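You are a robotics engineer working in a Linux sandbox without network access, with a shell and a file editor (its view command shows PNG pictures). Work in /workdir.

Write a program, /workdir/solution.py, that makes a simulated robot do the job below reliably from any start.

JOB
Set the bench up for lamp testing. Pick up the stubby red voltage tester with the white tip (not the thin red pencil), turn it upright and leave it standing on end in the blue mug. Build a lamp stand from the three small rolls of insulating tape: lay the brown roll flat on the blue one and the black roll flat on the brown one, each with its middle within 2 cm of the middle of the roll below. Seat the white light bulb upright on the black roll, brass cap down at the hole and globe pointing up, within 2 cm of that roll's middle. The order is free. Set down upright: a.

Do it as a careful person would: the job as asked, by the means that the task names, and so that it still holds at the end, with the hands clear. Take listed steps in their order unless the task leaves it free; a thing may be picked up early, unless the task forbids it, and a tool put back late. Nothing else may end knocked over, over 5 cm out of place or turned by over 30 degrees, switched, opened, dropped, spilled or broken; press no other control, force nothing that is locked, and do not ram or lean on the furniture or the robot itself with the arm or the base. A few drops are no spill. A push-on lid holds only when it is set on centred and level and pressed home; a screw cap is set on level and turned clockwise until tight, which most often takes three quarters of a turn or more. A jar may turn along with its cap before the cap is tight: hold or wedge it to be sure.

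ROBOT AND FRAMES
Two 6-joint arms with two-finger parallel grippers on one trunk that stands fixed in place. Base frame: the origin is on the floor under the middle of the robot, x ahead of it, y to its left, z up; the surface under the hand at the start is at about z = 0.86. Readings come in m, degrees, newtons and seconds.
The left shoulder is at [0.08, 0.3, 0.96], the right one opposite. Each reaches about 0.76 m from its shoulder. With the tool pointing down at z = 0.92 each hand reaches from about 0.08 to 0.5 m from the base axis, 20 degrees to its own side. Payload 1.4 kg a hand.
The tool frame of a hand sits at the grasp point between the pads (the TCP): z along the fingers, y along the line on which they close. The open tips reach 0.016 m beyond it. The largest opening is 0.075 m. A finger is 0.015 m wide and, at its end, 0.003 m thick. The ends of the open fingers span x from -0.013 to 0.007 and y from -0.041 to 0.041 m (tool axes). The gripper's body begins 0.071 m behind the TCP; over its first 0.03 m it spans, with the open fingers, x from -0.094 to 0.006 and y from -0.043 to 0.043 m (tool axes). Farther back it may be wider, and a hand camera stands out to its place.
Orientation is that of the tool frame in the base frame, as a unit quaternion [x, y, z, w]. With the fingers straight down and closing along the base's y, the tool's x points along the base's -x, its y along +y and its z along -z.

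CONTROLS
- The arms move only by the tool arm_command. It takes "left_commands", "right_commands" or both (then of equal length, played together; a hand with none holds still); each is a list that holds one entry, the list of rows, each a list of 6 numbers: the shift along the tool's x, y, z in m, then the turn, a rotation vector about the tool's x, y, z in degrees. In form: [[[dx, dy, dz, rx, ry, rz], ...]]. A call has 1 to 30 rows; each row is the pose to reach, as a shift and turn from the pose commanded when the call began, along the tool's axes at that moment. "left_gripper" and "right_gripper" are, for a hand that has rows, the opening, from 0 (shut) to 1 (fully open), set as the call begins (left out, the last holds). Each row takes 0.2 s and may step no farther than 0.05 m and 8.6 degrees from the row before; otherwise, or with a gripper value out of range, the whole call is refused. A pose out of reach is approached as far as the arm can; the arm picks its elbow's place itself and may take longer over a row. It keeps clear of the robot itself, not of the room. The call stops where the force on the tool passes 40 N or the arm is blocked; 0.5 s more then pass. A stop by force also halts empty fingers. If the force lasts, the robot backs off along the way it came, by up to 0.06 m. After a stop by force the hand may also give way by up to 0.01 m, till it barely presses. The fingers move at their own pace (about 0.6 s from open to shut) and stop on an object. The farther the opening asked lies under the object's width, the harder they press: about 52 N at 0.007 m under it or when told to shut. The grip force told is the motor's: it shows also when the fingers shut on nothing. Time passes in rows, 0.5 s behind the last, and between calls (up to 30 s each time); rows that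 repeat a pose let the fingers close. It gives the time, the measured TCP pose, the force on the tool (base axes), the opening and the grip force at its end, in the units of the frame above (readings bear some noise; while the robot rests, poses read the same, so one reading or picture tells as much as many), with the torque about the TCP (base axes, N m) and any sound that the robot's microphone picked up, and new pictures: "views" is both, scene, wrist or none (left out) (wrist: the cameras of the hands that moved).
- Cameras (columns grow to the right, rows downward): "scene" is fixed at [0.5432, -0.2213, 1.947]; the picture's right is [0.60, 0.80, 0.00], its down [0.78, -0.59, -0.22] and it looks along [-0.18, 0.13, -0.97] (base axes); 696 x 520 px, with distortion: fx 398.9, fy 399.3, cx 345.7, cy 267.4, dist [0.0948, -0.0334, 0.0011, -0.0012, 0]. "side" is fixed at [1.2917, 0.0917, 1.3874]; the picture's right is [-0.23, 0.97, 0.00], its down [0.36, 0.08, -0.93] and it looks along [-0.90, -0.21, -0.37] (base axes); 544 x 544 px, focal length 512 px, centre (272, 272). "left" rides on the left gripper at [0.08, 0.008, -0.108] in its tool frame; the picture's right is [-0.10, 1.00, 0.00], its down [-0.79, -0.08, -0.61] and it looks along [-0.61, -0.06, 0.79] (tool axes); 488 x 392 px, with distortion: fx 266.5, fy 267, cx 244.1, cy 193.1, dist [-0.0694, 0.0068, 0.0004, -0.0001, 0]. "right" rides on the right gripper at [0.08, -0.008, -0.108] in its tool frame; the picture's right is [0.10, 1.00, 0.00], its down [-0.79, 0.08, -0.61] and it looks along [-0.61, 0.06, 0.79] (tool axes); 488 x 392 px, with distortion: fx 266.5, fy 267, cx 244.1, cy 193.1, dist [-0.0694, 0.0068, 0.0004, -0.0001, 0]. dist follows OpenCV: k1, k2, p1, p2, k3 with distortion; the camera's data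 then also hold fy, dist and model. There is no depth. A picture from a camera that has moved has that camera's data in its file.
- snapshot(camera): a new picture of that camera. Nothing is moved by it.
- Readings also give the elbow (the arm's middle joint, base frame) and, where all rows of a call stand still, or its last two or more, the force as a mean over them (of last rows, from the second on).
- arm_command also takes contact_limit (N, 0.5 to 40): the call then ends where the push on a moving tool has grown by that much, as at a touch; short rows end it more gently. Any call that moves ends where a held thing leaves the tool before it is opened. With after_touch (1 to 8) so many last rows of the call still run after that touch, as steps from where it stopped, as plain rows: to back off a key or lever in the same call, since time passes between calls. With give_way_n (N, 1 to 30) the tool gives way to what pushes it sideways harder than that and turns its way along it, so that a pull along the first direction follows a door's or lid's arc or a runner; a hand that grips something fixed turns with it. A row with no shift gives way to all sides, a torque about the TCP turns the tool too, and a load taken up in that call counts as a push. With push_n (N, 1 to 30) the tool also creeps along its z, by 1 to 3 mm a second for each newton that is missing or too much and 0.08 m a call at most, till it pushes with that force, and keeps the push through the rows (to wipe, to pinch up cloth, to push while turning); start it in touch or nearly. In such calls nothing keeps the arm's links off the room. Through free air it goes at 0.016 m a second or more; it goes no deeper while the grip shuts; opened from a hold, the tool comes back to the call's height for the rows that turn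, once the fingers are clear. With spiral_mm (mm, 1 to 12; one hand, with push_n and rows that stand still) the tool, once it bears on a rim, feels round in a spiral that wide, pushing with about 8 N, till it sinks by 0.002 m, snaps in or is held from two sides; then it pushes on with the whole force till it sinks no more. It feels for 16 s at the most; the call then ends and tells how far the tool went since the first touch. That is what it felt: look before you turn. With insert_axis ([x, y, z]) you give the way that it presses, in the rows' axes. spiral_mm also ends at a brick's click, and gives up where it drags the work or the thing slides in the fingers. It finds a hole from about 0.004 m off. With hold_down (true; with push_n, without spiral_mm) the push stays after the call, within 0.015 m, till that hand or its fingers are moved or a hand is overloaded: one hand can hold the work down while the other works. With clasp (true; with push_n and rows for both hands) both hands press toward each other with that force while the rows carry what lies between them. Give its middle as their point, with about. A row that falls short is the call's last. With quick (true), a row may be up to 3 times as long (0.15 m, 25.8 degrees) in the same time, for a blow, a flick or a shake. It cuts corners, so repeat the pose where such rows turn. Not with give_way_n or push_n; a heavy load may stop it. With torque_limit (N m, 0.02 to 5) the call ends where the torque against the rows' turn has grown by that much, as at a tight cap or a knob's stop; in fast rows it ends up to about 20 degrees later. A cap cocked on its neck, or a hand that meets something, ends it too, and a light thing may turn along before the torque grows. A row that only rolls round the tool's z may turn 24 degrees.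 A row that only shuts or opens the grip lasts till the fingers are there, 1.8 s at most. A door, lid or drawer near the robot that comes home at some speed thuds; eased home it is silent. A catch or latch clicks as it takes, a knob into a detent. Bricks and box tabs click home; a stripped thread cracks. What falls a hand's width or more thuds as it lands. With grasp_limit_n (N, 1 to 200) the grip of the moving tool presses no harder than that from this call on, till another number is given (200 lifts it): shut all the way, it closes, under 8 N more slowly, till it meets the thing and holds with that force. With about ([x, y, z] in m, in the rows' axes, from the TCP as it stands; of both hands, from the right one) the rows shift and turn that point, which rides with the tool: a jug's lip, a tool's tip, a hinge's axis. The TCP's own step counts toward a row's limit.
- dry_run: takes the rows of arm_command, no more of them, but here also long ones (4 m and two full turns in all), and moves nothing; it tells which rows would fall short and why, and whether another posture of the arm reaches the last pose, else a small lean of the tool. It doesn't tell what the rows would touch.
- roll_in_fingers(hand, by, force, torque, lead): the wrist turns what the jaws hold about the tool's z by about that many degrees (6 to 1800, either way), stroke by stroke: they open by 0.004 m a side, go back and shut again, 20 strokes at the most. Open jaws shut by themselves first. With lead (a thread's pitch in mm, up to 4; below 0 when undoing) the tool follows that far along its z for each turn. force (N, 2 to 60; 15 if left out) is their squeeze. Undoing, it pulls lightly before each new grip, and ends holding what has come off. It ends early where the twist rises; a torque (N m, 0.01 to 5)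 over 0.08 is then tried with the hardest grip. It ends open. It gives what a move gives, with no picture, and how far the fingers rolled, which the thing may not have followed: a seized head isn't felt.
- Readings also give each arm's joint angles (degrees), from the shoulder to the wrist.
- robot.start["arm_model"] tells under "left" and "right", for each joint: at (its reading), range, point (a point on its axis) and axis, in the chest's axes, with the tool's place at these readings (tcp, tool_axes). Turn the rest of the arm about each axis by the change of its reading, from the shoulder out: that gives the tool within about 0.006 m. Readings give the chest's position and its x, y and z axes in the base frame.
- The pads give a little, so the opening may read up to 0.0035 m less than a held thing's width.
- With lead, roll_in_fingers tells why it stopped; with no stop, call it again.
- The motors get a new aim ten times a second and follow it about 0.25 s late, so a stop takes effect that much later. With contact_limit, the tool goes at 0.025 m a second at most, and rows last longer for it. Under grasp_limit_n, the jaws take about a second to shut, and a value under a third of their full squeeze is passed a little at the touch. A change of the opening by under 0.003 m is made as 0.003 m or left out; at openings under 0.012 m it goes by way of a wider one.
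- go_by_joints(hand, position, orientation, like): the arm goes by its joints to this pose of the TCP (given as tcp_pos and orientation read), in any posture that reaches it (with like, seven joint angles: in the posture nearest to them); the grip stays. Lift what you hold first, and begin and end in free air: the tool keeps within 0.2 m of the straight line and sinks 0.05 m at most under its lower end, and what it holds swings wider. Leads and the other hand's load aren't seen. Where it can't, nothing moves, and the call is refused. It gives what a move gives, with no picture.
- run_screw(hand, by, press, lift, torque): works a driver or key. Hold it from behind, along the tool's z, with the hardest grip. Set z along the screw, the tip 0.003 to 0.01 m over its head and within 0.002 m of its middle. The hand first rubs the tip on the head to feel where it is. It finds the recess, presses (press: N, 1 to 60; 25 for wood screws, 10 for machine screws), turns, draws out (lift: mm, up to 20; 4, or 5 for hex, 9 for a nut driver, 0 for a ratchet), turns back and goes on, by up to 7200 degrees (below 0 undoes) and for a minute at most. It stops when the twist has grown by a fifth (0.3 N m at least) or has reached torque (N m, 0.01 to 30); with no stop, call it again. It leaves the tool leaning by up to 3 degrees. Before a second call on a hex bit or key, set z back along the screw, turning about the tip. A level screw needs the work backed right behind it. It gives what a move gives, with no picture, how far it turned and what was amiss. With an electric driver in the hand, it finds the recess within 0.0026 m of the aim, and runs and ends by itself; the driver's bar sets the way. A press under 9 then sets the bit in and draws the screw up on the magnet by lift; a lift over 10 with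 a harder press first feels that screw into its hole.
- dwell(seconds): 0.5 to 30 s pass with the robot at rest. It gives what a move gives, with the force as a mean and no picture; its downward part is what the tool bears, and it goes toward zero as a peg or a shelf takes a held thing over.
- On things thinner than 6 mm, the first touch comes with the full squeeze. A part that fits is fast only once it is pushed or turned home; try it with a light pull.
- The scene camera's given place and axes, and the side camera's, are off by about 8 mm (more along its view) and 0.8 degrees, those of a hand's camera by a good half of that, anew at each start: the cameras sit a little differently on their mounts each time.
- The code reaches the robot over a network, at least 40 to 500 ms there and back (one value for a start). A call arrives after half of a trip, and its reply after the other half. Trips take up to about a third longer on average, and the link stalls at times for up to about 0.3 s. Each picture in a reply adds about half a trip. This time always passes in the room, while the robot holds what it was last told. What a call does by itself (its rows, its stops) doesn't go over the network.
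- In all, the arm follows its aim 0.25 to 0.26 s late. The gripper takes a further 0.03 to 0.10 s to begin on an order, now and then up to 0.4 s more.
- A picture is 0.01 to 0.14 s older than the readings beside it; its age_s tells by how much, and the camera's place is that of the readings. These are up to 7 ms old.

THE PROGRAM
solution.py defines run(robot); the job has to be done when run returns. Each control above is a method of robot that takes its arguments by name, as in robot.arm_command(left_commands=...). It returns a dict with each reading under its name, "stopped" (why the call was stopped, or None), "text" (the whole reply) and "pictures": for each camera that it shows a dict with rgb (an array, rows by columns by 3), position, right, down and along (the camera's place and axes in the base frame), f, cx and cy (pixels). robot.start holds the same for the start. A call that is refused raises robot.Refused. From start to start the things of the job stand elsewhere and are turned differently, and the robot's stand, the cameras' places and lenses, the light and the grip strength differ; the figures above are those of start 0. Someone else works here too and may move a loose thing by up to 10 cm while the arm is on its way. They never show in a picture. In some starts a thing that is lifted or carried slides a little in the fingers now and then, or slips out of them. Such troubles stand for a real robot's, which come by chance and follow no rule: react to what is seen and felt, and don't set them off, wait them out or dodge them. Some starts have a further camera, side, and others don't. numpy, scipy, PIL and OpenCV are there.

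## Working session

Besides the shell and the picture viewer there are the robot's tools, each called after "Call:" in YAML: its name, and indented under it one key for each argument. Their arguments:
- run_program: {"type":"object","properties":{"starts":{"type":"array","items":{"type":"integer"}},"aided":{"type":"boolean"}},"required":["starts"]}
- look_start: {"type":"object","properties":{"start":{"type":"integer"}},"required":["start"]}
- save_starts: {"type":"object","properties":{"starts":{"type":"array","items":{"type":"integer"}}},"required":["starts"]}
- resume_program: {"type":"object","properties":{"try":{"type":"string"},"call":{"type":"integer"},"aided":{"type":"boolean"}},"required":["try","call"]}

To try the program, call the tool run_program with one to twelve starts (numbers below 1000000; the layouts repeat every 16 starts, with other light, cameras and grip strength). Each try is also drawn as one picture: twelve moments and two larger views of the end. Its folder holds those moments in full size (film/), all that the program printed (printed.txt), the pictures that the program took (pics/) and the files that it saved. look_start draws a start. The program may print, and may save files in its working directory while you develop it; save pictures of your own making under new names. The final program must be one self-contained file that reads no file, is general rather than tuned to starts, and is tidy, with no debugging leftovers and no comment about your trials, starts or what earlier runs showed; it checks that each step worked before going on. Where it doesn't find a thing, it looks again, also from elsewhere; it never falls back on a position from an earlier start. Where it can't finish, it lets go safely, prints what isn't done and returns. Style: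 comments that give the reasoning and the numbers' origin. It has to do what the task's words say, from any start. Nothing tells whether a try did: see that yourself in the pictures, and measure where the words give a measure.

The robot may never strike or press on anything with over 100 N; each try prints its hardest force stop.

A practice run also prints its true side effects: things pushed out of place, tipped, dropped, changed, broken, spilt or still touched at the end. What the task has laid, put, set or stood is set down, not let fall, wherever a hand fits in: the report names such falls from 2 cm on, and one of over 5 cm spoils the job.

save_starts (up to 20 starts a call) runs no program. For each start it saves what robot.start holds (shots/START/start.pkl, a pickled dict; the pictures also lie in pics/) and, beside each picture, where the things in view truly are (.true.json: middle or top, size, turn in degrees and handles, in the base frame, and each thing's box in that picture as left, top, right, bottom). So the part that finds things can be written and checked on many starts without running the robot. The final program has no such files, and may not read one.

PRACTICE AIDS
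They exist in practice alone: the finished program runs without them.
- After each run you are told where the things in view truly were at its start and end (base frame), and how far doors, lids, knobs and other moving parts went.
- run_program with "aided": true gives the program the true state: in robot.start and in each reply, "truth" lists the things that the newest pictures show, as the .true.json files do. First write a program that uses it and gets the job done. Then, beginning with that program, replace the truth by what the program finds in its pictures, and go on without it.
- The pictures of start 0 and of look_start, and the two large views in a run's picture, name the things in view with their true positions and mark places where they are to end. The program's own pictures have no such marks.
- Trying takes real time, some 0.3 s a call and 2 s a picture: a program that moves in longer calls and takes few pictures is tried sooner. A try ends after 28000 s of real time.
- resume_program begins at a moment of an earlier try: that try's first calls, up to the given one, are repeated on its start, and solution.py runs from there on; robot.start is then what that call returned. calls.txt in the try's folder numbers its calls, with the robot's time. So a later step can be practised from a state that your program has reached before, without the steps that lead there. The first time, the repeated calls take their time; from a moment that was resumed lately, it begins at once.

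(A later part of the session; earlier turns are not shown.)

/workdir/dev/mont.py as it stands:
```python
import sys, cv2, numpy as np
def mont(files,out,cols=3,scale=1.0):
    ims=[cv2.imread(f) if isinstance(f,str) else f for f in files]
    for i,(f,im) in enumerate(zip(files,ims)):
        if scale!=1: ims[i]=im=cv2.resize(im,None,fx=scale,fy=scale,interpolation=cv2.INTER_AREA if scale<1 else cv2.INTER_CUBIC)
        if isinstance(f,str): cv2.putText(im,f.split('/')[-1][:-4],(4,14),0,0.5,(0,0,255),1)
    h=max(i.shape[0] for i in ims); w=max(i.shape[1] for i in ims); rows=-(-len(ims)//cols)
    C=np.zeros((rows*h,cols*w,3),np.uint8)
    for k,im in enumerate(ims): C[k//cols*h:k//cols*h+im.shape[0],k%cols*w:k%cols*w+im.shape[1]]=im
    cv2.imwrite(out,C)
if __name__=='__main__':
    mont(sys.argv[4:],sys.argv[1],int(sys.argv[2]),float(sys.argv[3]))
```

Call:
run_program:
  starts: [0,2,3,7,9,12,13,14]
  aided: true

```text
start 0: the program ran to its end; ended at 70 s after 20 calls; force stops 0; side effects: none; picture: runs/003_start0/film.png
truly, at the start (base frame, m): voltage pen middle [0.495, 0.206, 0.87], turned -32.0 degrees; mug middle [0.541, 0.058, 0.907], turned -49.0 degrees; roll of insulating tape middle [0.532, -0.203, 0.869], turned -6.0 degrees; roll of insulating tape middle [0.57, -0.078, 0.869], turned 121.0 degrees; roll of insulating tape middle [0.435, -0.219, 0.869], turned -99.0 degrees; lamp marked a middle [0.7, -0.334, 0.906], turned -115.0 degrees; voltage pen power switch middle [0.465, 0.225, 0.884], turned to -7.0 degrees (shut -7.0, open 7.0); right rail screw middle [0.791, 0.22, 0.903], slid to 0.0 (shut 0.0, open 0.016); carcass rail middle [0.8, 0.3, 0.878], turned -93.0 degrees; right rail bracket middle [0.804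, 0.22, 0.903], turned to -0.0 degrees (shut 0.0, open 90.0); left rail bracket middle [0.812, 0.379, 0.903], turned to -0.0 degrees (shut 0.0, open 90.0); front leg plate middle [0.78, -0.52, 0.877], turned -90.0 degrees; left dowel middle [0.794, 0.09, 0.906], slid to 0.0 (shut 0.0, open 0.012)
truly, at the end (base frame, m): voltage pen middle [0.495, 0.206, 0.87], turned -32.0 degrees; mug middle [0.541, 0.058, 0.907], turned -49.0 degrees; roll of insulating tape middle [0.532, -0.203, 0.869], turned -6.0 degrees; roll of insulating tape middle [0.57, -0.078, 0.869], turned 121.0 degrees; roll of insulating tape middle [0.435, -0.219, 0.869], turned -99.0 degrees; lamp marked a middle [0.7, -0.334, 0.906], turned -115.0 degrees
truly, parts that move: voltage pen power switch turns from -7 (shut) to 7 (open) degrees: -7 at the start, -7 to -7 on the way, -7 at the end; right rail screw slides from 0 (shut) to 16 (open) mm: 0 at the start, 0 to 0 on the way, 0 at the end; right rail bracket turns from 0 (shut) to 90 (open) degrees: -0 at the start, -0 to -0 on the way, -0 at the end; left rail bracket turns from 0 (shut) to 90 (open) degrees: -0 at the start, -0 to -0 on the way, -0 at the end; left dowel slides from 0 (shut) to 12 (open) mm: 0 at the start, 0 to 0 on the way, 0 at the end; right dowel slides from 0 (shut) to 12 (open) mm: 0 at the start, 0 to 0 on the way, 0 at the end; left rail screw slides from 0 (shut) to 16 (open) mm: 0 at the start, 0 to 0 on the way, 0 at the end
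park left 13 [ 0.3  0.  -1.2]
park right 13 [0.6 1.9 0.8]
roll of insulating tape right 19 [-1.1 -0.2  3.3]
roll of insulating tape right 24 [ 0.7 -1.6  6.4]
roll of insulating tape right 9 [-0.2 -0.5  3.7]
roll of insulating tape right 12 [-1.4  0.7  7.8]
roll of insulating tape right 26 [-1.   0.5 -0.4]
roll of insulating tape right 34 [-0.3  0.2  5.1]
lamp marked a right 41 [-3.2  0.7  1.2]
lamp marked a right 41 [-4.3  2.   1.5]
park right 18 [ 0.2  1.8 -0.7]
voltage pen left 8 [-0.7  0.9  4.4]
voltage pen left 6 [0.1 2.7 3.6]
mug left 13 [ 0.5  0.4 -2.2]
mug left 45 [-0.1  3.2  0. ]
park left 18 [ 0.3 -0.9  0.1]

start 2: the program ran to its end; ended at 75 s after 20 calls; force stops 0; side effects: none; picture: runs/003_start2/film.png
truly, at the start (base frame, m): voltage pen middle [0.654, 0.32, 0.87], turned 105.0 degrees; mug middle [0.566, 0.107, 0.907], turned 153.0 degrees; roll of insulating tape middle [0.594, -0.223, 0.869], turned -50.0 degrees; roll of insulating tape middle [0.62, -0.027, 0.869], turned -26.0 degrees; roll of insulating tape middle [0.481, -0.144, 0.869], turned -8.0 degrees; lamp marked a middle [0.772, -0.28, 0.906], turned -3.0 degrees; voltage pen power switch middle [0.663, 0.286, 0.884], turned to -7.0 degrees (shut -7.0, open 7.0); right rail screw middle [0.841, 0.27, 0.903], slid to 0.0 (shut 0.0, open 0.016)
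truly, at the end (base frame, m): voltage pen middle [0.654, 0.32, 0.87], turned 105.0 degrees; mug middle [0.566, 0.107, 0.907], turned 153.0 degrees; roll of insulating tape middle [0.594, -0.223, 0.869], turned -50.0 degrees; roll of insulating tape middle [0.62, -0.027, 0.869], turned -26.0 degrees; roll of insulating tape middle [0.481, -0.144, 0.869], turned -8.0 degrees; lamp marked a middle [0.772, -0.28, 0.906], turned -3.0 degrees
truly, parts that move: voltage pen power switch turns from -7 (shut) to 7 (open) degrees: -7 at the start, -7 to -7 on the way, -7 at the end; right rail screw slides from 0 (shut) to 16 (open) mm: 0 at the start, 0 to 0 on the way, 0 at the end; right dowel slides from 0 (shut) to 12 (open) mm: 0 at the start, 0 to 0 on the way, 0 at the end; left dowel slides from 0 (shut) to 12 (open) mm: 0 at the start, 0 to 0 on the way, 0 at the end; right rail bracket turns from 0 (shut) to 90 (open) degrees: -0 at the start, -0 to -0 on the way, -0 at the end; left rail screw slides from 0 (shut) to 16 (open) mm: 0 at the start, 0 to 0 on the way, 0 at the end; left rail bracket turns from 0 (shut) to 90 (open) degrees: -0 at the start, -0 to -0 on the way, -0 at the end
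park left 11 [-0.9 -2.9 -0.5]
park right 13 [-0.2  1.2 -0.1]
roll of insulating tape right 22 [-0.7 -0.8  6.9]
roll of insulating tape right 59 [ 0.4 -1.6  7.8]
roll of insulating tape right 23 [-1.6 -0.2  3.6]
roll of insulating tape right 14 [-2.8 -2.1  3.8]
roll of insulating tape right 24 [-1.2  0.5  0.9]
roll of insulating tape right 48 [-0.6  2.1  4.9]
lamp marked a right 52 [-4.8  1.3 -0.5]
lamp marked a right 37 [-2.4  2.1  5.3]
park right 18 [-0.7  1.   0. ]
voltage pen left 18 [-0.   1.6  7.8]
voltage pen left 25 [-0.3  2.   4.1]
mug left 45 [-0.2  0.9 -3.4]
mug left 44 [-1.5  2.5  0.5]
park left 18 [-0.2 -1.4  0.2]

start 3: the program ran to its end; ended at 78 s after 20 calls; force stops 0; side effects: none; picture: runs/003_start3/film.png
truly, at the start (base frame, m): voltage pen middle [0.548, 0.223, 0.87], turned -12.0 degrees; mug middle [0.713, -0.052, 0.907], turned -105.0 degrees; roll of insulating tape middle [0.567, -0.383, 0.869], turned -125.0 degrees; roll of insulating tape middle [0.59, -0.186, 0.869], turned -82.0 degrees; roll of insulating tape middle [0.487, -0.05, 0.869], turned -131.0 degrees; lamp marked a middle [0.706, -0.37, 0.906], turned -133.0 degrees; voltage pen power switch middle [0.513, 0.23, 0.884], turned to -7.0 degrees (shut -7.0, open 7.0)
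truly, at the end (base frame, m): voltage pen middle [0.548, 0.223, 0.87], turned -12.0 degrees; mug middle [0.713, -0.052, 0.907], turned -105.0 degrees; roll of insulating tape middle [0.567, -0.383, 0.869], turned -125.0 degrees; roll of insulating tape middle [0.59, -0.186, 0.869], turned -82.0 degrees; roll of insulating tape middle [0.487, -0.05, 0.869], turned -131.0 degrees; lamp marked a middle [0.706, -0.37, 0.906], turned -133.0 degrees
truly, parts that move: voltage pen power switch turns from -7 (shut) to 7 (open) degrees: -7 at the start, -7 to -7 on the way, -7 at the end; right dowel slides from 0 (shut) to 12 (open) mm: 0 at the start, 0 to 0 on the way, 0 at the end; left dowel slides from 0 (shut) to 12 (open) mm: 0 at the start, 0 to 0 on the way, 0 at the end; right rail screw slides from 0 (shut) to 16 (open) mm: 0 at the start, 0 to 0 on the way, 0 at the end; right rail bracket turns from 0 (shut) to 90 (open) degrees: -0 at the start, -0 to -0 on the way, -0 at the end; left rail bracket turns from 0 (shut) to 90 (open) degrees: -0 at the start, -0 to -0 on the way, -0 at the end
park left 13 [ 0.  -0.1 -2.6]
park right 13 [-0.7  3.   0. ]
roll of insulating tape right 22 [-0.9 -0.8  5.3]
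roll of insulating tape right 60 [-3.4 -0.9  2.8]
roll of insulating tape right 7 [ 2.8 -1.4  4.3]
roll of insulating tape right 8 [-1.8  1.6  5.3]
roll of insulating tape right 11 [ 0.3 -2.6  3.1]
roll of insulating tape right 12 [ 0.  -1.6  5.7]
lamp marked a right 22 [-4.4 -0.4  0.3]
lamp marked a right 34 [-3.8 -1.9  2.2]
park right 18 [-1.6  0.7 -1.1]
voltage pen left 11 [0.9 0.6 4.1]
voltage pen left 6 [ 0.5  1.8 -0. ]
mug left 7 [-1.4  1.8  1.1]
mug left 10 [ -2.1  -2.5 -10.4]
park left 18 [-0.9 -1.3 -0.3]

start 7: the program ran to its end; ended at 79 s after 19 calls; force stops 0; side effects: none; picture: runs/003_start7/film.png
truly, at the start (base frame, m): voltage pen middle [0.5, 0.183, 0.87], turned 61.0 degrees; mug middle [0.62, 0.025, 0.907], turned 44.0 degrees; roll of insulating tape middle [0.467, -0.32, 0.869], turned 77.0 degrees; roll of insulating tape middle [0.565, -0.113, 0.869], turned 13.0 degrees; roll of insulating tape middle [0.453, -0.019, 0.869], turned 40.0 degrees; lamp marked a middle [0.635, -0.272, 0.906], turned 112.0 degrees; voltage pen power switch middle [0.483, 0.153, 0.884], turned to -7.0 degrees (shut -7.0, open 7.0); right rail screw middle [0.791, 0.22, 0.903], slid to 0.0 (shut 0.0, open 0.016); carcass rail middle [0.8, 0.3, 0.878], turned -93.0 degrees; left rail screw middle [0.799, 0.38, 0.903], slid to 0.0 (shut 0.0, open 0.016); right rail bracket middle [0.804, 0.22, 0.903], turned to -0.0 degrees (shut 0.0, open 90.0); left rail bracket middle [0.812, 0.379, 0.903], turned to -0.0 degrees (shut 0.0, open 90.0); front leg plate middle [0.78, -0.52, 0.877], turned -90.0 degrees
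truly, at the end (base frame, m): voltage pen middle [0.5, 0.183, 0.87], turned 61.0 degrees; mug middle [0.62, 0.025, 0.907], turned 44.0 degrees; roll of insulating tape middle [0.467, -0.32, 0.869], turned 77.0 degrees; roll of insulating tape middle [0.565, -0.113, 0.869], turned 13.0 degrees; roll of insulating tape middle [0.453, -0.019, 0.869], turned 40.0 degrees; lamp marked a middle [0.635, -0.272, 0.906], turned 112.0 degrees
truly, parts that move: voltage pen power switch turns from -7 (shut) to 7 (open) degrees: -7 at the start, -7 to -7 on the way, -7 at the end; right rail screw slides from 0 (shut) to 16 (open) mm: 0 at the start, 0 to 0 on the way, 0 at the end; left rail screw slides from 0 (shut) to 16 (open) mm: 0 at the start, 0 to 0 on the way, 0 at the end; right rail bracket turns from 0 (shut) to 90 (open) degrees: -0 at the start, -0 to -0 on the way, -0 at the end; left rail bracket turns from 0 (shut) to 90 (open) degrees: -0 at the start, -0 to -0 on the way, -0 at the end; right dowel slides from 0 (shut) to 12 (open) mm: 0 at the start, 0 to 0 on the way, 0 at the end; left dowel slides from 0 (shut) to 12 (open) mm: 0 at the start, 0 to 0 on the way, 0 at the end
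park left 13 [-0.4 -0.3  0.8]
park right 13 [ 2.3  0.4 -1.8]
roll of insulating tape right 22 [-2.1 -0.9  1. ]
roll of insulating tape right 33 [ 0.2 -1.1 -1.2]
roll of insulating tape right 10 [-3.1 -1.6  0.2]
roll of insulating tape right 9 [ 0.3 -2.3  3.6]
roll of insulating tape right 22 [ 0.3 -2.5  2.6]
roll of insulating tape right 45 [1.3 0.7 4.2]
lamp marked a right 40 [0.3 0.8 2.9]
lamp marked a right 40 [-3.2 -1.8  3.6]
park right 18 [-2.3  0.7 -0.2]
voltage pen left 8 [0.4 1.9 2.2]
voltage pen left 7 [0.6 0.7 3.2]
mug left 15 [0.6 0.  6.5]
mug left 30 [-1.6 -1.9  4. ]
park left 18 [-0.1 -0.9  0.1]

start 9: the program ran to its end; ended at 75 s after 20 calls; force stops 0; side effects: none; picture: runs/003_start9/film.png
truly, at the start (base frame, m): voltage pen middle [0.503, 0.137, 0.87], turned -177.0 degrees; mug middle [0.65, 0.029, 0.907], turned 85.0 degrees; roll of insulating tape middle [0.409, -0.245, 0.869], turned -8.0 degrees; roll of insulating tape middle [0.475, -0.138, 0.869], turned -172.0 degrees; roll of insulating tape middle [0.426, 0.001, 0.869], turned 10.0 degrees; lamp marked a middle [0.53, -0.311, 0.906], turned 106.0 degrees; voltage pen power switch middle [0.538, 0.139, 0.884], turned to -7.0 degrees (shut -7.0, open 7.0); right rail screw middle [0.741, 0.27, 0.903], slid to 0.0 (shut 0.0, open 0.016); carcass rail middle [0.75, 0.35, 0.878], turned -93.0 degrees; right rail bracket middle [0.754, 0.27, 0.903], turned to -0.0 degrees (shut 0.0, open 90.0); left dowel middle [0.744, 0.14, 0.906], slid to 0.0 (shut 0.0, open 0.012); left rail bracket middle [0.762, 0.429, 0.903], turned to -0.0 degrees (shut 0.0, open 90.0); dowelled rail middle [0.75, 0.07, 0.878], turned -85.0 degrees
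truly, at the end (base frame, m): voltage pen middle [0.503, 0.137, 0.87], turned -177.0 degrees; mug middle [0.65, 0.029, 0.907], turned 85.0 degrees; roll of insulating tape middle [0.409, -0.245, 0.869], turned -8.0 degrees; roll of insulating tape middle [0.5, -0.202, 0.869], turned -172.0 degrees; roll of insulating tape middle [0.426, 0.001, 0.869], turned 10.0 degrees; lamp marked a middle [0.53, -0.311, 0.906], turned 106.0 degrees
truly, parts that move: voltage pen power switch turns from -7 (shut) to 7 (open) degrees: -7 at the start, -7 to -7 on the way, -7 at the end; right rail screw slides from 0 (shut) to 16 (open) mm: 0 at the start, 0 to 0 on the way, 0 at the end; right rail bracket turns from 0 (shut) to 90 (open) degrees: -0 at the start, -0 to -0 on the way, -0 at the end; left dowel slides from 0 (shut) to 12 (open) mm: 0 at the start, 0 to 0 on the way, 0 at the end; left rail bracket turns from 0 (shut) to 90 (open) degrees: -0 at the start, -0 to -0 on the way, -0 at the end; right dowel slides from 0 (shut) to 12 (open) mm: 0 at the start, 0 to 0 on the way, 0 at the end
park left 13 [-1.1  1.6 -0.4]
park right 18 [ 0.9 -1.5  0.8]
roll of insulating tape right 17 [-2.  -1.3 -0.3]
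roll of insulating tape right 21 [0.2 2.1 4.2]
roll of insulating tape right 25 [-1.1 -0.8  2. ]
roll of insulating tape right 31 [ 1.  -1.5 -5. ]
roll of insulating tape right 10 [-0.3 -0.   3.2]
roll of insulating tape right 11 [-3.1  1.9  2.3]
lamp marked a right 6 [0.9 0.4 2.2]
lamp marked a right 10 [-0.5  2.2  6.5]
park right 18 [-0.6  0.9  0.1]
voltage pen left 8 [-0.5  0.7  1.7]
voltage pen left 8 [0.2 0.3 4.2]
mug left 16 [-2.4  2.2  3.4]
mug left 10 [-1.5 -2.3  1.4]
park left 18 [-1.1 -1.1 -0.1]

start 12: the program ran to its end; ended at 75 s after 20 calls; force stops 0; side effects: none; picture: runs/003_start12/film.png
truly, at the start (base frame, m): voltage pen middle [0.475, 0.277, 0.87], turned -30.0 degrees; mug middle [0.487, 0.092, 0.907], turned -112.0 degrees; roll of insulating tape middle [0.543, -0.241, 0.869], turned 12.0 degrees; roll of insulating tape middle [0.637, -0.137, 0.869], turned -116.0 degrees; roll of insulating tape middle [0.487, -0.076, 0.869], turned -172.0 degrees; lamp marked a middle [0.747, -0.325, 0.906], turned 35.0 degrees; voltage pen power switch middle [0.445, 0.295, 0.884], turned to -7.0 degrees (shut -7.0, open 7.0); right rail screw middle [0.791, 0.22, 0.903], slid to 0.0 (shut 0.0, open 0.016); carcass rail middle [0.8, 0.3, 0.878], turned -93.0 degrees; left rail screw middle [0.799, 0.38, 0.903], slid to 0.0 (shut 0.0, open 0.016); right rail bracket middle [0.804, 0.22, 0.903], turned to -0.0 degrees (shut 0.0, open 90.0); left rail bracket middle [0.812, 0.379, 0.903], turned to -0.0 degrees (shut 0.0, open 90.0); front leg plate middle [0.78, -0.52, 0.877], turned -90.0 degrees
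truly, at the end (base frame, m): voltage pen middle [0.475, 0.277, 0.87], turned -30.0 degrees; mug middle [0.487, 0.092, 0.907], turned -112.0 degrees; roll of insulating tape middle [0.543, -0.241, 0.869], turned 12.0 degrees; roll of insulating tape middle [0.637, -0.137, 0.869], turned -116.0 degrees; roll of insulating tape middle [0.487, -0.076, 0.869], turned -172.0 degrees; lamp marked a middle [0.747, -0.325, 0.906], turned 35.0 degrees; voltage pen power switch middle [0.445, 0.295, 0.884], turned to -7.0 degrees (shut -7.0, open 7.0)
truly, parts that move: voltage pen power switch turns from -7 (shut) to 7 (open) degrees: -7 at the start, -7 to -7 on the way, -7 at the end; right rail screw slides from 0 (shut) to 16 (open) mm: 0 at the start, 0 to 0 on the way, 0 at the end; left rail screw slides from 0 (shut) to 16 (open) mm: 0 at the start, 0 to 0 on the way, 0 at the end; right rail bracket turns from 0 (shut) to 90 (open) degrees: -0 at the start, -0 to -0 on the way, -0 at the end; left rail bracket turns from 0 (shut) to 90 (open) degrees: -0 at the start, -0 to -0 on the way, -0 at the end; right dowel slides from 0 (shut) to 12 (open) mm: 0 at the start, 0 to 0 on the way, 0 at the end; left dowel slides from 0 (shut) to 12 (open) mm: 0 at the start, 0 to 0 on the way, 0 at the end
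park left 13 [-2. -2. -1.]
park right 13 [ 0.8 -1.2  2.5]
roll of insulating tape right 22 [-1.7 -0.6  5.6]
roll of insulating tape right 62 [-3.6 -1.8  1.2]
roll of insulating tape right 24 [0.7 0.8 3.7]
roll of insulating tape right 23 [-2.4  1.4  4.1]
roll of insulating tape right 9 [-1.5 -1.3  3.2]
roll of insulating tape right 7 [ 2.  -1.6  5. ]
lamp marked a right 16 [-3.6  0.7  0.7]
lamp marked a right 46 [-0.5 -2.9  6.2]
park right 18 [0.1 0.9 0.4]
voltage pen left 8 [-0.9 -0.5  2.5]
voltage pen left 7 [-0.9 -1.1  5.4]
mug left 13 [-0.4 -0.2 -0.8]
mug left 46 [-1.4 -0.   1. ]
park left 18 [-0.5  0.   0.9]

start 13: the program ran to its end; ended at 76 s after 19 calls; force stops 0; side effects: none; picture: runs/003_start13/film.png
truly, at the start (base frame, m): voltage pen middle [0.464, 0.101, 0.87], turned -67.0 degrees; mug middle [0.599, -0.025, 0.907], turned -52.0 degrees; roll of insulating tape middle [0.463, -0.407, 0.869], turned 103.0 degrees; roll of insulating tape middle [0.569, -0.198, 0.869], turned 63.0 degrees; roll of insulating tape middle [0.396, -0.087, 0.869], turned 175.0 degrees; lamp marked a middle [0.675, -0.249, 0.906], turned -9.0 degrees; voltage pen power switch middle [0.45, 0.133, 0.884], turned to -7.0 degrees (shut -7.0, open 7.0); left rail screw middle [0.749, 0.33, 0.903], slid to 0.0 (shut 0.0, open 0.016); carcass rail middle [0.75, 0.25, 0.878], turned -93.0 degrees; left rail bracket middle [0.762, 0.329, 0.903], turned to -0.0 degrees (shut 0.0, open 90.0); right rail screw middle [0.741, 0.17, 0.903], slid to 0.0 (shut 0.0, open 0.016); right rail bracket middle [0.754, 0.17, 0.903], turned to -0.0 degrees (shut 0.0, open 90.0); right dowel middle [0.756, -0.1, 0.906], slid to 0.0 (shut 0.0, open 0.012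); front leg plate middle [0.73, -0.57, 0.877], turned -90.0 degrees; left dowel middle [0.744, 0.04, 0.906], slid to 0.0 (shut 0.0, open 0.012); dowelled rail middle [0.75, -0.03, 0.878], turned -85.0 degrees
truly, at the end (base frame, m): voltage pen middle [0.464, 0.101, 0.87], turned -67.0 degrees; mug middle [0.599, -0.025, 0.907], turned -52.0 degrees; roll of insulating tape middle [0.463, -0.407, 0.869], turned 103.0 degrees; roll of insulating tape middle [0.569, -0.198, 0.869], turned 63.0 degrees; roll of insulating tape middle [0.396, -0.087, 0.869], turned 175.0 degrees; lamp marked a middle [0.675, -0.249, 0.906], turned -9.0 degrees
truly, parts that move: voltage pen power switch turns from -7 (shut) to 7 (open) degrees: -7 at the start, -7 to -7 on the way, -7 at the end; left rail screw slides from 0 (shut) to 16 (open) mm: 0 at the start, 0 to 0 on the way, 0 at the end; left rail bracket turns from 0 (shut) to 90 (open) degrees: -0 at the start, -0 to -0 on the way, -0 at the end; right rail screw slides from 0 (shut) to 16 (open) mm: 0 at the start, 0 to 0 on the way, 0 at the end; right rail bracket turns from 0 (shut) to 90 (open) degrees: -0 at the start, -0 to -0 on the way, -0 at the end; right dowel slides from 0 (shut) to 12 (open) mm: 0 at the start, 0 to 0 on the way, 0 at the end; left dowel slides from 0 (shut) to 12 (open) mm: 0 at the start, 0 to 0 on the way, 0 at the end
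park left 13 [ 0.  -0.5 -0.7]
park right 12 [-0.9  2.3 -1. ]
roll of insulating tape right 8 [-2.  -0.2  1.9]
roll of insulating tape right 13 [-0.5 -1.1 -4.2]
roll of insulating tape right 26 [-1.8 -2.1  1.6]
roll of insulating tape right 40 [-2.9 -2.2  3. ]
roll of insulating tape right 44 [ 1.7 -0.1  4.6]
roll of insulating tape right 49 [-0.4 -0.7  5.5]
lamp marked a right 22 [0.3 0.3 8. ]
lamp marked a right 16 [-3.  -1.   2.5]
park right 18 [-1.1  1.8  0.1]
voltage pen left 7 [-0.5  1.2  4.4]
voltage pen left 8 [-2.  -0.6  7. ]
mug left 17 [0.6 2.6 6.7]
mug left 27 [0.1 1.1 2.3]
park left 18 [0.  0.  0.8]

start 14: the program ran to its end; ended at 70 s after 20 calls; force stops 0; side effects: none; picture: runs/003_start14/film.png
truly, at the start (base frame, m): voltage pen middle [0.588, 0.224, 0.87], turned 90.0 degrees; mug middle [0.617, 0.086, 0.907], turned 168.0 degrees; roll of insulating tape middle [0.583, -0.228, 0.869], turned 62.0 degrees; roll of insulating tape middle [0.478, -0.158, 0.869], turned -81.0 degrees; roll of insulating tape middle [0.441, -0.058, 0.869], turned -79.0 degrees; lamp marked a middle [0.707, -0.154, 0.906], turned 170.0 degrees; voltage pen power switch middle [0.588, 0.189, 0.884], turned to -7.0 degrees (shut -7.0, open 7.0); right rail screw middle [0.791, 0.22, 0.903], slid to 0.0 (shut 0.0, open 0.016); carcass rail middle [0.8, 0.3, 0.878], turned -93.0 degrees; left rail screw middle [0.799, 0.38, 0.903], slid to 0.0 (shut 0.0, open 0.016); right rail bracket middle [0.804, 0.22, 0.903], turned to -0.0 degrees (shut 0.0, open 90.0); left rail bracket middle [0.812, 0.379, 0.903], turned to -0.0 degrees (shut 0.0, open 90.0); front leg plate middle [0.78, -0.52, 0.877], turned -90.0 degrees; left dowel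 middle [0.794, 0.09, 0.906], slid to 0.0 (shut 0.0, open 0.012)
truly, at the end (base frame, m): voltage pen middle [0.588, 0.224, 0.87], turned 90.0 degrees; mug middle [0.617, 0.086, 0.907], turned 168.0 degrees; roll of insulating tape middle [0.583, -0.228, 0.869], turned 62.0 degrees; roll of insulating tape middle [0.478, -0.158, 0.869], turned -81.0 degrees; roll of insulating tape middle [0.441, -0.058, 0.869], turned -79.0 degrees; lamp marked a middle [0.623, -0.167, 0.906], turned 177.0 degrees
truly, parts that move: voltage pen power switch turns from -7 (shut) to 7 (open) degrees: -7 at the start, -7 to -7 on the way, -7 at the end; right rail screw slides from 0 (shut) to 16 (open) mm: 0 at the start, 0 to 0 on the way, 0 at the end; left rail screw slides from 0 (shut) to 16 (open) mm: 0 at the start, 0 to 0 on the way, 0 at the end; right rail bracket turns from 0 (shut) to 90 (open) degrees: -0 at the start, -0 to -0 on the way, -0 at the end; left rail bracket turns from 0 (shut) to 90 (open) degrees: -0 at the start, -0 to -0 on the way, -0 at the end; left dowel slides from 0 (shut) to 12 (open) mm: 0 at the start, 0 to 0 on the way, 0 at the end; right dowel slides from 0 (shut) to 12 (open) mm: 0 at the start, 0 to 0 on the way, 0 at the end
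park left 13 [ 1.7  0.5 -1.6]
park right 13 [-0.5  0.9  2.5]
roll of insulating tape right 10 [-1.  -0.8  3.5]
roll of insulating tape right 11 [-1.  -2.4  6.8]
roll of insulating tape right 24 [-2.  -1.   1.9]
roll of insulating tape right 47 [ 0. -1.  5.]
roll of insulating tape right 24 [-0.2 -0.5  1.3]
roll of insulating tape right 29 [ 1.7 -0.1  5.7]
lamp marked a right 37 [-4.2  0.  -0.1]
lamp marked a right 40 [-4.2  0.3  1.2]
park right 18 [-0.8  1.4  0.2]
voltage pen left 13 [1.6 2.6 3.7]
voltage pen left 9 [1.1 1.2 3.9]
mug left 21 [-2.8  2.5 -0.6]
mug left 34 [0.3 1.3 2.9]
park left 18 [ 0.4 -0.3 -0.6]
```

```bash
cd /workdir; cat > dev/show_collect.py <<'EOF'
import sys,pickle,cv2,numpy as np
sys.path.insert(0,'dev')
from mont import mont
ims=[]
for s in sys.argv[1:]:
    st,L=pickle.load(open(f'runs/003_start{s}/log.pkl','rb'))
    for tag,h,p,R,r in L:
        if tag!='park' or len(ims)%14<2: ims.append(r['pictures'][h]['rgb'][:260,:,::-1].copy())
        if tag=='park' and len(ims)%14>2: pass
mont(ims[:28],'v/a.png',4,0.8)
EOF
python3 dev/show_collect.py 2 9
```

```text
(no output)
```

View /workdir/v/a.png

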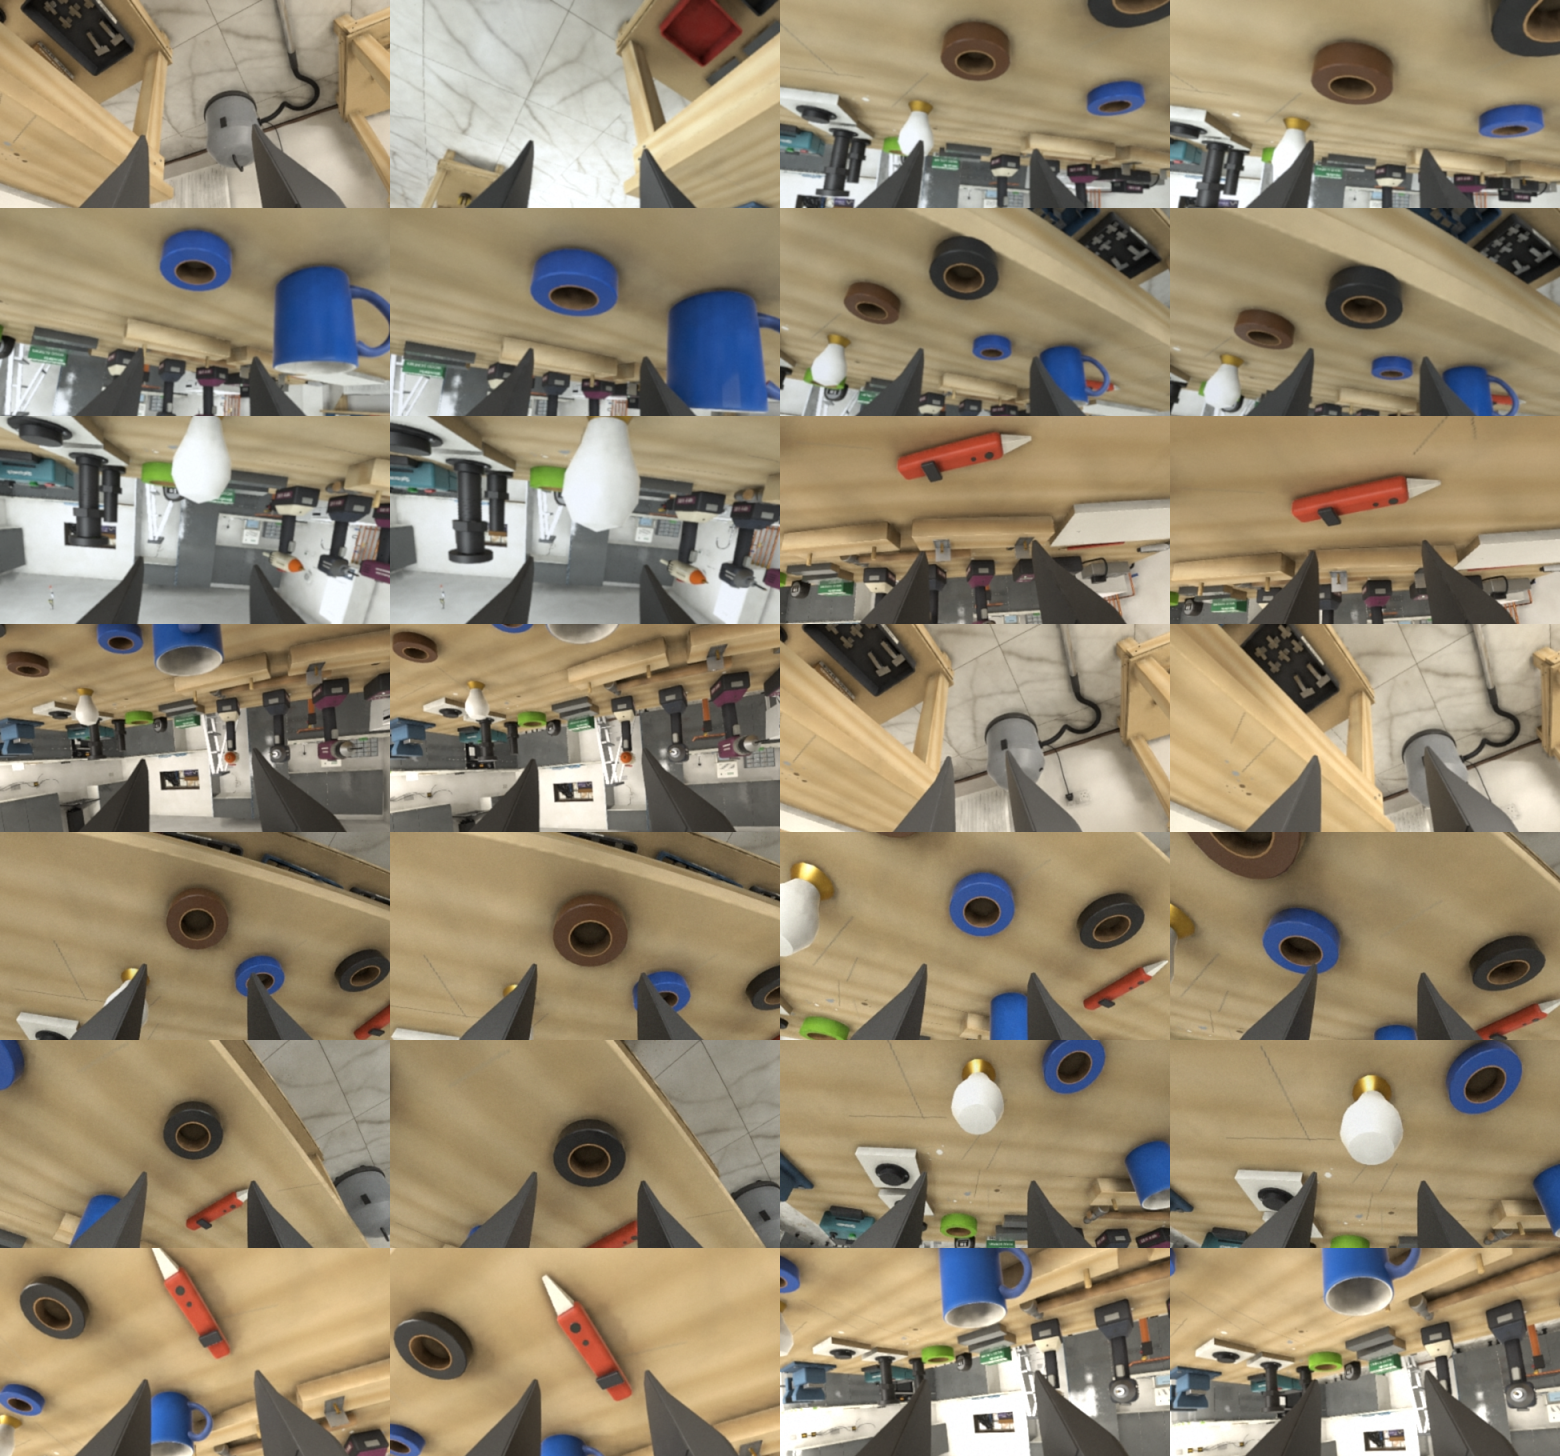

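```bash
cd /workdir; cat > dev/z.py <<'EOF'
import sys,pickle,cv2,numpy as np
sys.path.insert(0,'dev')
from mont import mont
def zoom(rgb,x0,y0,w,h,k):
    im=cv2.resize(rgb[y0:y0+h,x0:x0+w,::-1],None,fx=k,fy=k,interpolation=cv2.INTER_CUBIC)
    for x in range((x0+9)//10*10,x0+w,10):
        X=int((x-x0+0.5)*k); cv2.line(im,(X,0),(X,6),(0,0,255),1); 
        if x%20==0: cv2.putText(im,str(x),(X-12,18),0,0.4,(0,0,255),1)
    for y in range((y0+9)//10*10,y0+h,10):
        Y=int((y-y0+0.5)*k); cv2.line(im,(0,Y),(6,Y),(0,0,255),1); 
        if y%20==0: cv2.putText(im,str(y),(8,Y+4),0,0.4,(0,0,255),1)
    return im
EOF
python3 -c "
import sys; sys.path.insert(0,'dev')
from z import *
st,L=pickle.load(open('runs/003_start9/log.pkl','rb'))
P=[r['pictures'][h]['rgb'] for tag,h,p,R,r in L]
print([t[0] for t in L])
st,L2=pickle.load(open('runs/002_start0/log.pkl','rb'))[:2],None
im0=cv2.imread('runs/002_start0/pics/034_right.png')[:,:,::-1]
im1=cv2.imread('runs/002_start0/pics/005_right.png')[:,:,::-1]
mont([zoom(P[3],130,150,100,100,5),zoom(P[3],280,160,100,100,5),zoom(im0,170,0,166,166,3),zoom(P[9],170,30,166,166,3),zoom(im1,180,30,125,125,4),zoom(P[12],180,20,166,166,3)],'v/a.png',3)
"
```

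```text
['park', 'park', 'roll of insulating tape', 'roll of insulating tape', 'roll of insulating tape', 'roll of insulating tape', 'roll of insulating tape', 'roll of insulating tape', 'lamp marked a', 'lamp marked a', 'park', 'voltage pen', 'voltage pen', 'mug', 'mug', 'park']
```

View /workdir/v/a.png

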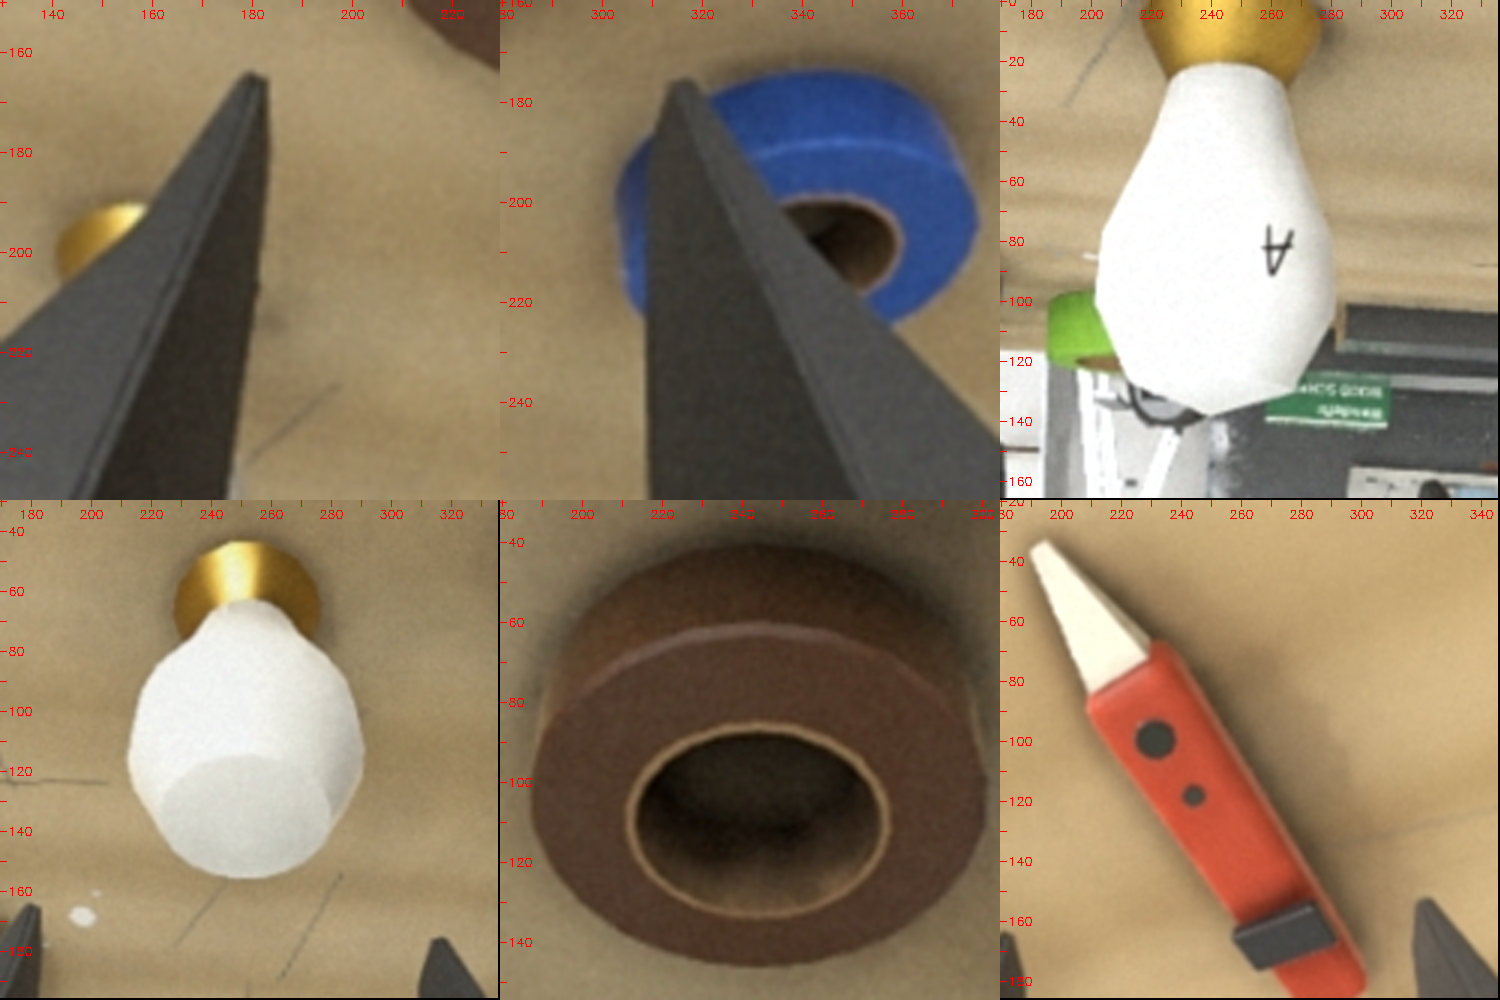

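```bash
cd /workdir; cat > dev/cal_tips.py <<'EOF'
import sys,pickle,cv2,numpy as np,glob
sys.path.insert(0,'dev')
from p1_geom import *
np.set_printoptions(precision=4,suppress=True,linewidth=170)
# mean silhouette of the tips from the clean pictures, right camera (left one mirrored)
pat=[[],[]]; apex=[]
for s in range(16):
    d=pickle.load(open(f'shots/{s}/start.pkl','rb'))
    for h in ('right','left'):
        im=d['pictures'][h]['rgb'].astype(np.float32)[:,:,0]
        if h=='left': im=im[:,::-1].copy()
        res=[]
        for k,(x0,x1) in enumerate(((150,200),(295,345))):
            sub=im[130:215,x0:x1]; bg=np.median(sub[:12]); fg=np.percentile(sub,4)
            m=(sub<(0.5*bg+0.5*max(fg,0.3*bg))).astype(np.uint8)
            n,lab,stt,_=cv2.connectedComponentsWithStats(m)
            l=np.bincount(lab[-1][lab[-1]>0]).argmax() if (lab[-1]>0).any() else 0
            ys,xs=np.nonzero(lab==l); y=ys.min(); x=xs[ys<=y+1].mean()
            res.append((x+x0,y+130,(lab==l).sum(),y))
        if all(r[3]>8 and r[2]<1500 for r in res):
            apex.append([res[0][0],res[0][1],res[1][0],res[1][1]])
            for k in (0,1):
                p=cv2.getRectSubPix(im,(61,61),(res[k][0],res[k][1]+20.0)); pat[k].append(p/np.median(p[:6]))
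apex=np.array(apex); print(len(apex),apex.mean(0),apex.std(0))
from z import zoom
from mont import mont
out=[]
for k in (0,1):
    m=np.median(pat[k],0); out.append(zoom(np.dstack([np.clip(m*220,0,255).astype(np.uint8)]*3),0,0,61,61,10))
    for y in range(8,50,3):
        row=m[y]; dark=np.nonzero(row<0.68)[0]
        if len(dark):
            a,b=dark[0],dark[-1]
            xa=a-(0.68-row[a])/(row[a-1]-row[a]) if a>0 else a; xb=b+(0.68-row[b])/(row[b+1]-row[b]) if b<60 else b
            print(k,y-10,round(xa-30,1),round(xb-30,1),end=' | ')
    print(m[6:14,30])
mont(out,'v/a.png',2)
Rc=np.array([[0.0975,0.9952,0.0],[0,0,0],[-0.6088,0.0594,0.7911]]); Rc[1]=np.cross(Rc[2],Rc[0])
K=np.array([[266.5,0,244.1],[0,267,193.1],[0,0,1]]); D=np.array([-0.0694,0.0068,0.0004,-0.0001,0])
for uv in apex.mean(0).reshape(2,2)-[0,0.5]:
    n=cv2.undistortPoints(uv.reshape(1,1,2),K,D).ravel(); r=Rc.T@[n[0],n[1],1]; c=np.array([0.08,-0.008,-0.108])
    print(c+r*(0.016-c[2])/r[2])
EOF
python3 dev/cal_tips.py
```

```text
17 [169.8055 158.4706 314.5525 170.2941] [5.4178 5.2369 4.7432 4.9559]
0 1 -2.8 3.2 | 0 4 -5.6 4.0 | 0 7 -8.6 4.6 | 0 10 -10.8 4.9 | 0 13 -13.4 5.0 | 0 16 -15.8 5.2 | 0 19 -18.4 5.2 | 0 22 -20.6 4.7 | 0 25 -23.2 4.4 | 0 28 -25.6 4.0 | 0 31 -28.8 3.7 | 0 34 -30 3.5 | 0 37 -30 3.2 | [0.9731 0.9693 0.9325 0.8287 0.5475 0.4488 0.427  0.4347]
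1 1 -3.2 3.0 | 1 4 -4.3 5.3 | 1 7 -5.4 7.4 | 1 10 -7.8 9.8 | 1 13 -8.7 11.9 | 1 16 -9.0 13.9 | 1 19 -8.9 16.1 | 1 22 -8.9 18.3 | 1 25 -8.9 20.4 | 1 28 -8.9 22.4 | 1 31 -8.9 24.6 | 1 34 -8.9 27.3 | 1 37 -8.8 30 | [0.9765 0.9591 0.9314 0.8628 0.5321 0.399  0.398  0.3958]
[ 0.0044 -0.0407  0.016 ]
[0.0046 0.0386 0.016 ]
```

```bash
cd /workdir; cat > dev/cal_tips2.py <<'EOF'
import sys,pickle,cv2,numpy as np
sys.path.insert(0,'dev')
from p1_geom import *
np.set_printoptions(precision=1,suppress=True,linewidth=170)
Rc=np.array([[0.0975,0.9952,0.0],[0,0,0],[-0.6088,0.0594,0.7911]]); Rc[1]=np.cross(Rc[2],Rc[0])
K=np.array([[266.5,0,244.1],[0,267,193.1],[0,0,1]]); D=np.array([-0.0694,0.0068,0.0004,-0.0001,0])
def ray(uv):
    n=cv2.undistortPoints(np.array(uv,float).reshape(1,1,2),K,D).ravel(); return Rc.T@[n[0],n[1],1]
for s in (11,13,15):
    d=pickle.load(open(f'shots/{s}/start.pkl','rb'))
    im=cv2.GaussianBlur(d['pictures']['right']['rgb'].astype(np.float32),(0,0),0.5); im=im[:,:,0]-0.6*im[:,:,2]
    def edge(line,sign):
        g=sign*np.gradient(line); k=g[1:-1].argmax()+1; return k+0.5*(g[k-1]-g[k+1])/(g[k-1]-2*g[k]+g[k+1])
    ap=[]
    for x0,x1 in ((150,200),(295,345)):
        sub=im[130:215,x0:x1]; m=sub<0.6*np.median(sub[:12]); ys,xs=np.nonzero(m); y=ys.min(); x=xs[ys<=y+1].mean()+x0
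        ap.append((x,edge(im[130:y+140,int(round(x))],-1)+130))
    a,b=ray(ap[0]),ray(ap[1]); A=np.c_[-a,b]; t=np.linalg.lstsq(A,[0,0.078,0],rcond=None)[0]
    c=np.array([0.0045,0,0.016])-(a*t[0]+b*t[1])/2
    print(s,np.array(ap).ravel(),c*1000)
    for k in (0,1):
        x0,y0=ap[k]; inner=[];outer=[]
        for dy in (3,6,10,14,20,30,40,55,70,90):
            y=int(round(y0+dy)); row=im[y]
            if k==0: xo=edge(row[20:int(x0)+1],-1)+20; xi=edge(row[int(x0)-15:230],1)+int(x0)-15; sg=-1
            else: xo=edge(row[int(x0):470],1)+int(x0); xi=edge(row[260:int(x0)+5],-1)+260; sg=1
            r=ray((xi,y)); inner.append((c+r*(sg*0.0375-c[1])/r[1])[[0,2]]*1000)
            r=ray((xo,y)); p=(c+r*(0.005-c[0])/r[0]); outer.append([sg*p[1]*1000-37.5,p[2]*1000])
        print(' inner x,z',np.array(inner).ravel()); print(' outer y,z',np.array(outer).ravel())
EOF
python3 dev/cal_tips2.py
```

```text
11 [164.  166.9 320.  178.3] [ 76.9  -6.7 -94.6]
 inner x,z [  2.   16.7   0.4  16.3  -2.1  16.4  -4.5  16.4  -7.6  15.4 -11.5  12.1 -15.4   8.7 -20.4   2.8 -24.8  -3.4 -30.3 -11.6]
 outer y,z [  2.5  11.7   3.    9.    3.7   5.6   4.3   2.3   5.   -2.3   6.1  -9.4   8.1 -15.9  11.5 -24.8  15.  -32.6  18.6 -41.7]
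 inner x,z [  2.5  16.8   0.8  16.6  -1.9  16.8  -4.4  16.5  -7.4  15.3 -10.9  11.2 -14.3   7.1 -18.9   0.7 -23.   -5.7 -28.4 -13.9]
 outer y,z [  2.8  13.7   3.4  11.2   3.9   8.    4.5   4.9   5.5   0.5   6.8  -6.4   8.6 -12.6  12.3 -21.1  15.7 -28.7  19.6 -37.7]
13 [174.5 156.5 312.1 167.8] [  81.8   -7.7 -112.9]
 inner x,z [  1.2  17.9  -0.6  17.6  -3.5  17.8  -6.1  17.5  -9.3  16.  -13.2  11.5 -16.9   6.8 -22.3  -0.1 -26.7  -7.8 -32.5 -17.3]
 outer y,z [  2.7  11.    3.5   7.8   4.1   3.8   4.8  -0.1   5.8  -5.6   8.  -14.2  11.3 -22.    1.5 -30.8  41.5 -44.   28.8 -52.6]
 inner x,z [  2.3  16.    0.1  16.2  -2.6  15.9  -5.4  15.8  -8.3  13.7 -12.2   9.1 -15.9   4.4 -21.2  -2.7 -26.1  -9.7 -32.  -19.2]
 outer y,z [  3.1  12.3   3.6   9.4   4.4   5.6   5.    1.9   5.9  -3.3   7.8 -11.3  10.6 -18.5  14.7 -28.2  18.4 -37.   22.9 -47.3]
15 [165.5 158.2 306.1 170. ] [  81.5   -3.5 -109.6]
 inner x,z [  2.6  16.4   0.8  16.3  -1.6  15.9  -4.3  15.9  -7.4  14.4 -11.4  10.3 -15.3   6.2 -20.6  -0.5 -24.5  -8.2 -30.5 -17.1]
 outer y,z [  3.   12.    3.5   8.9   4.3   4.9   4.8   1.1   5.8  -4.3   7.6 -12.6  10.7 -20.3  15.  -30.5  18.7 -39.5  22.4 -49.8]
 inner x,z [  2.3  16.    0.4  15.7  -2.4  15.8  -5.2  15.8  -8.6  14.4 -12.1   9.5 -15.8   5.  -21.3  -1.7 -25.7  -9.  -31.7 -18.1]
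 outer y,z [101.4  27.9  99.6  24.2  96.5  19.4  93.1  14.7  86.8   7.9   7.2 -10.5  37.1 -14.7  13.9 -27.   17.8 -35.5  22.  -45.6]
```

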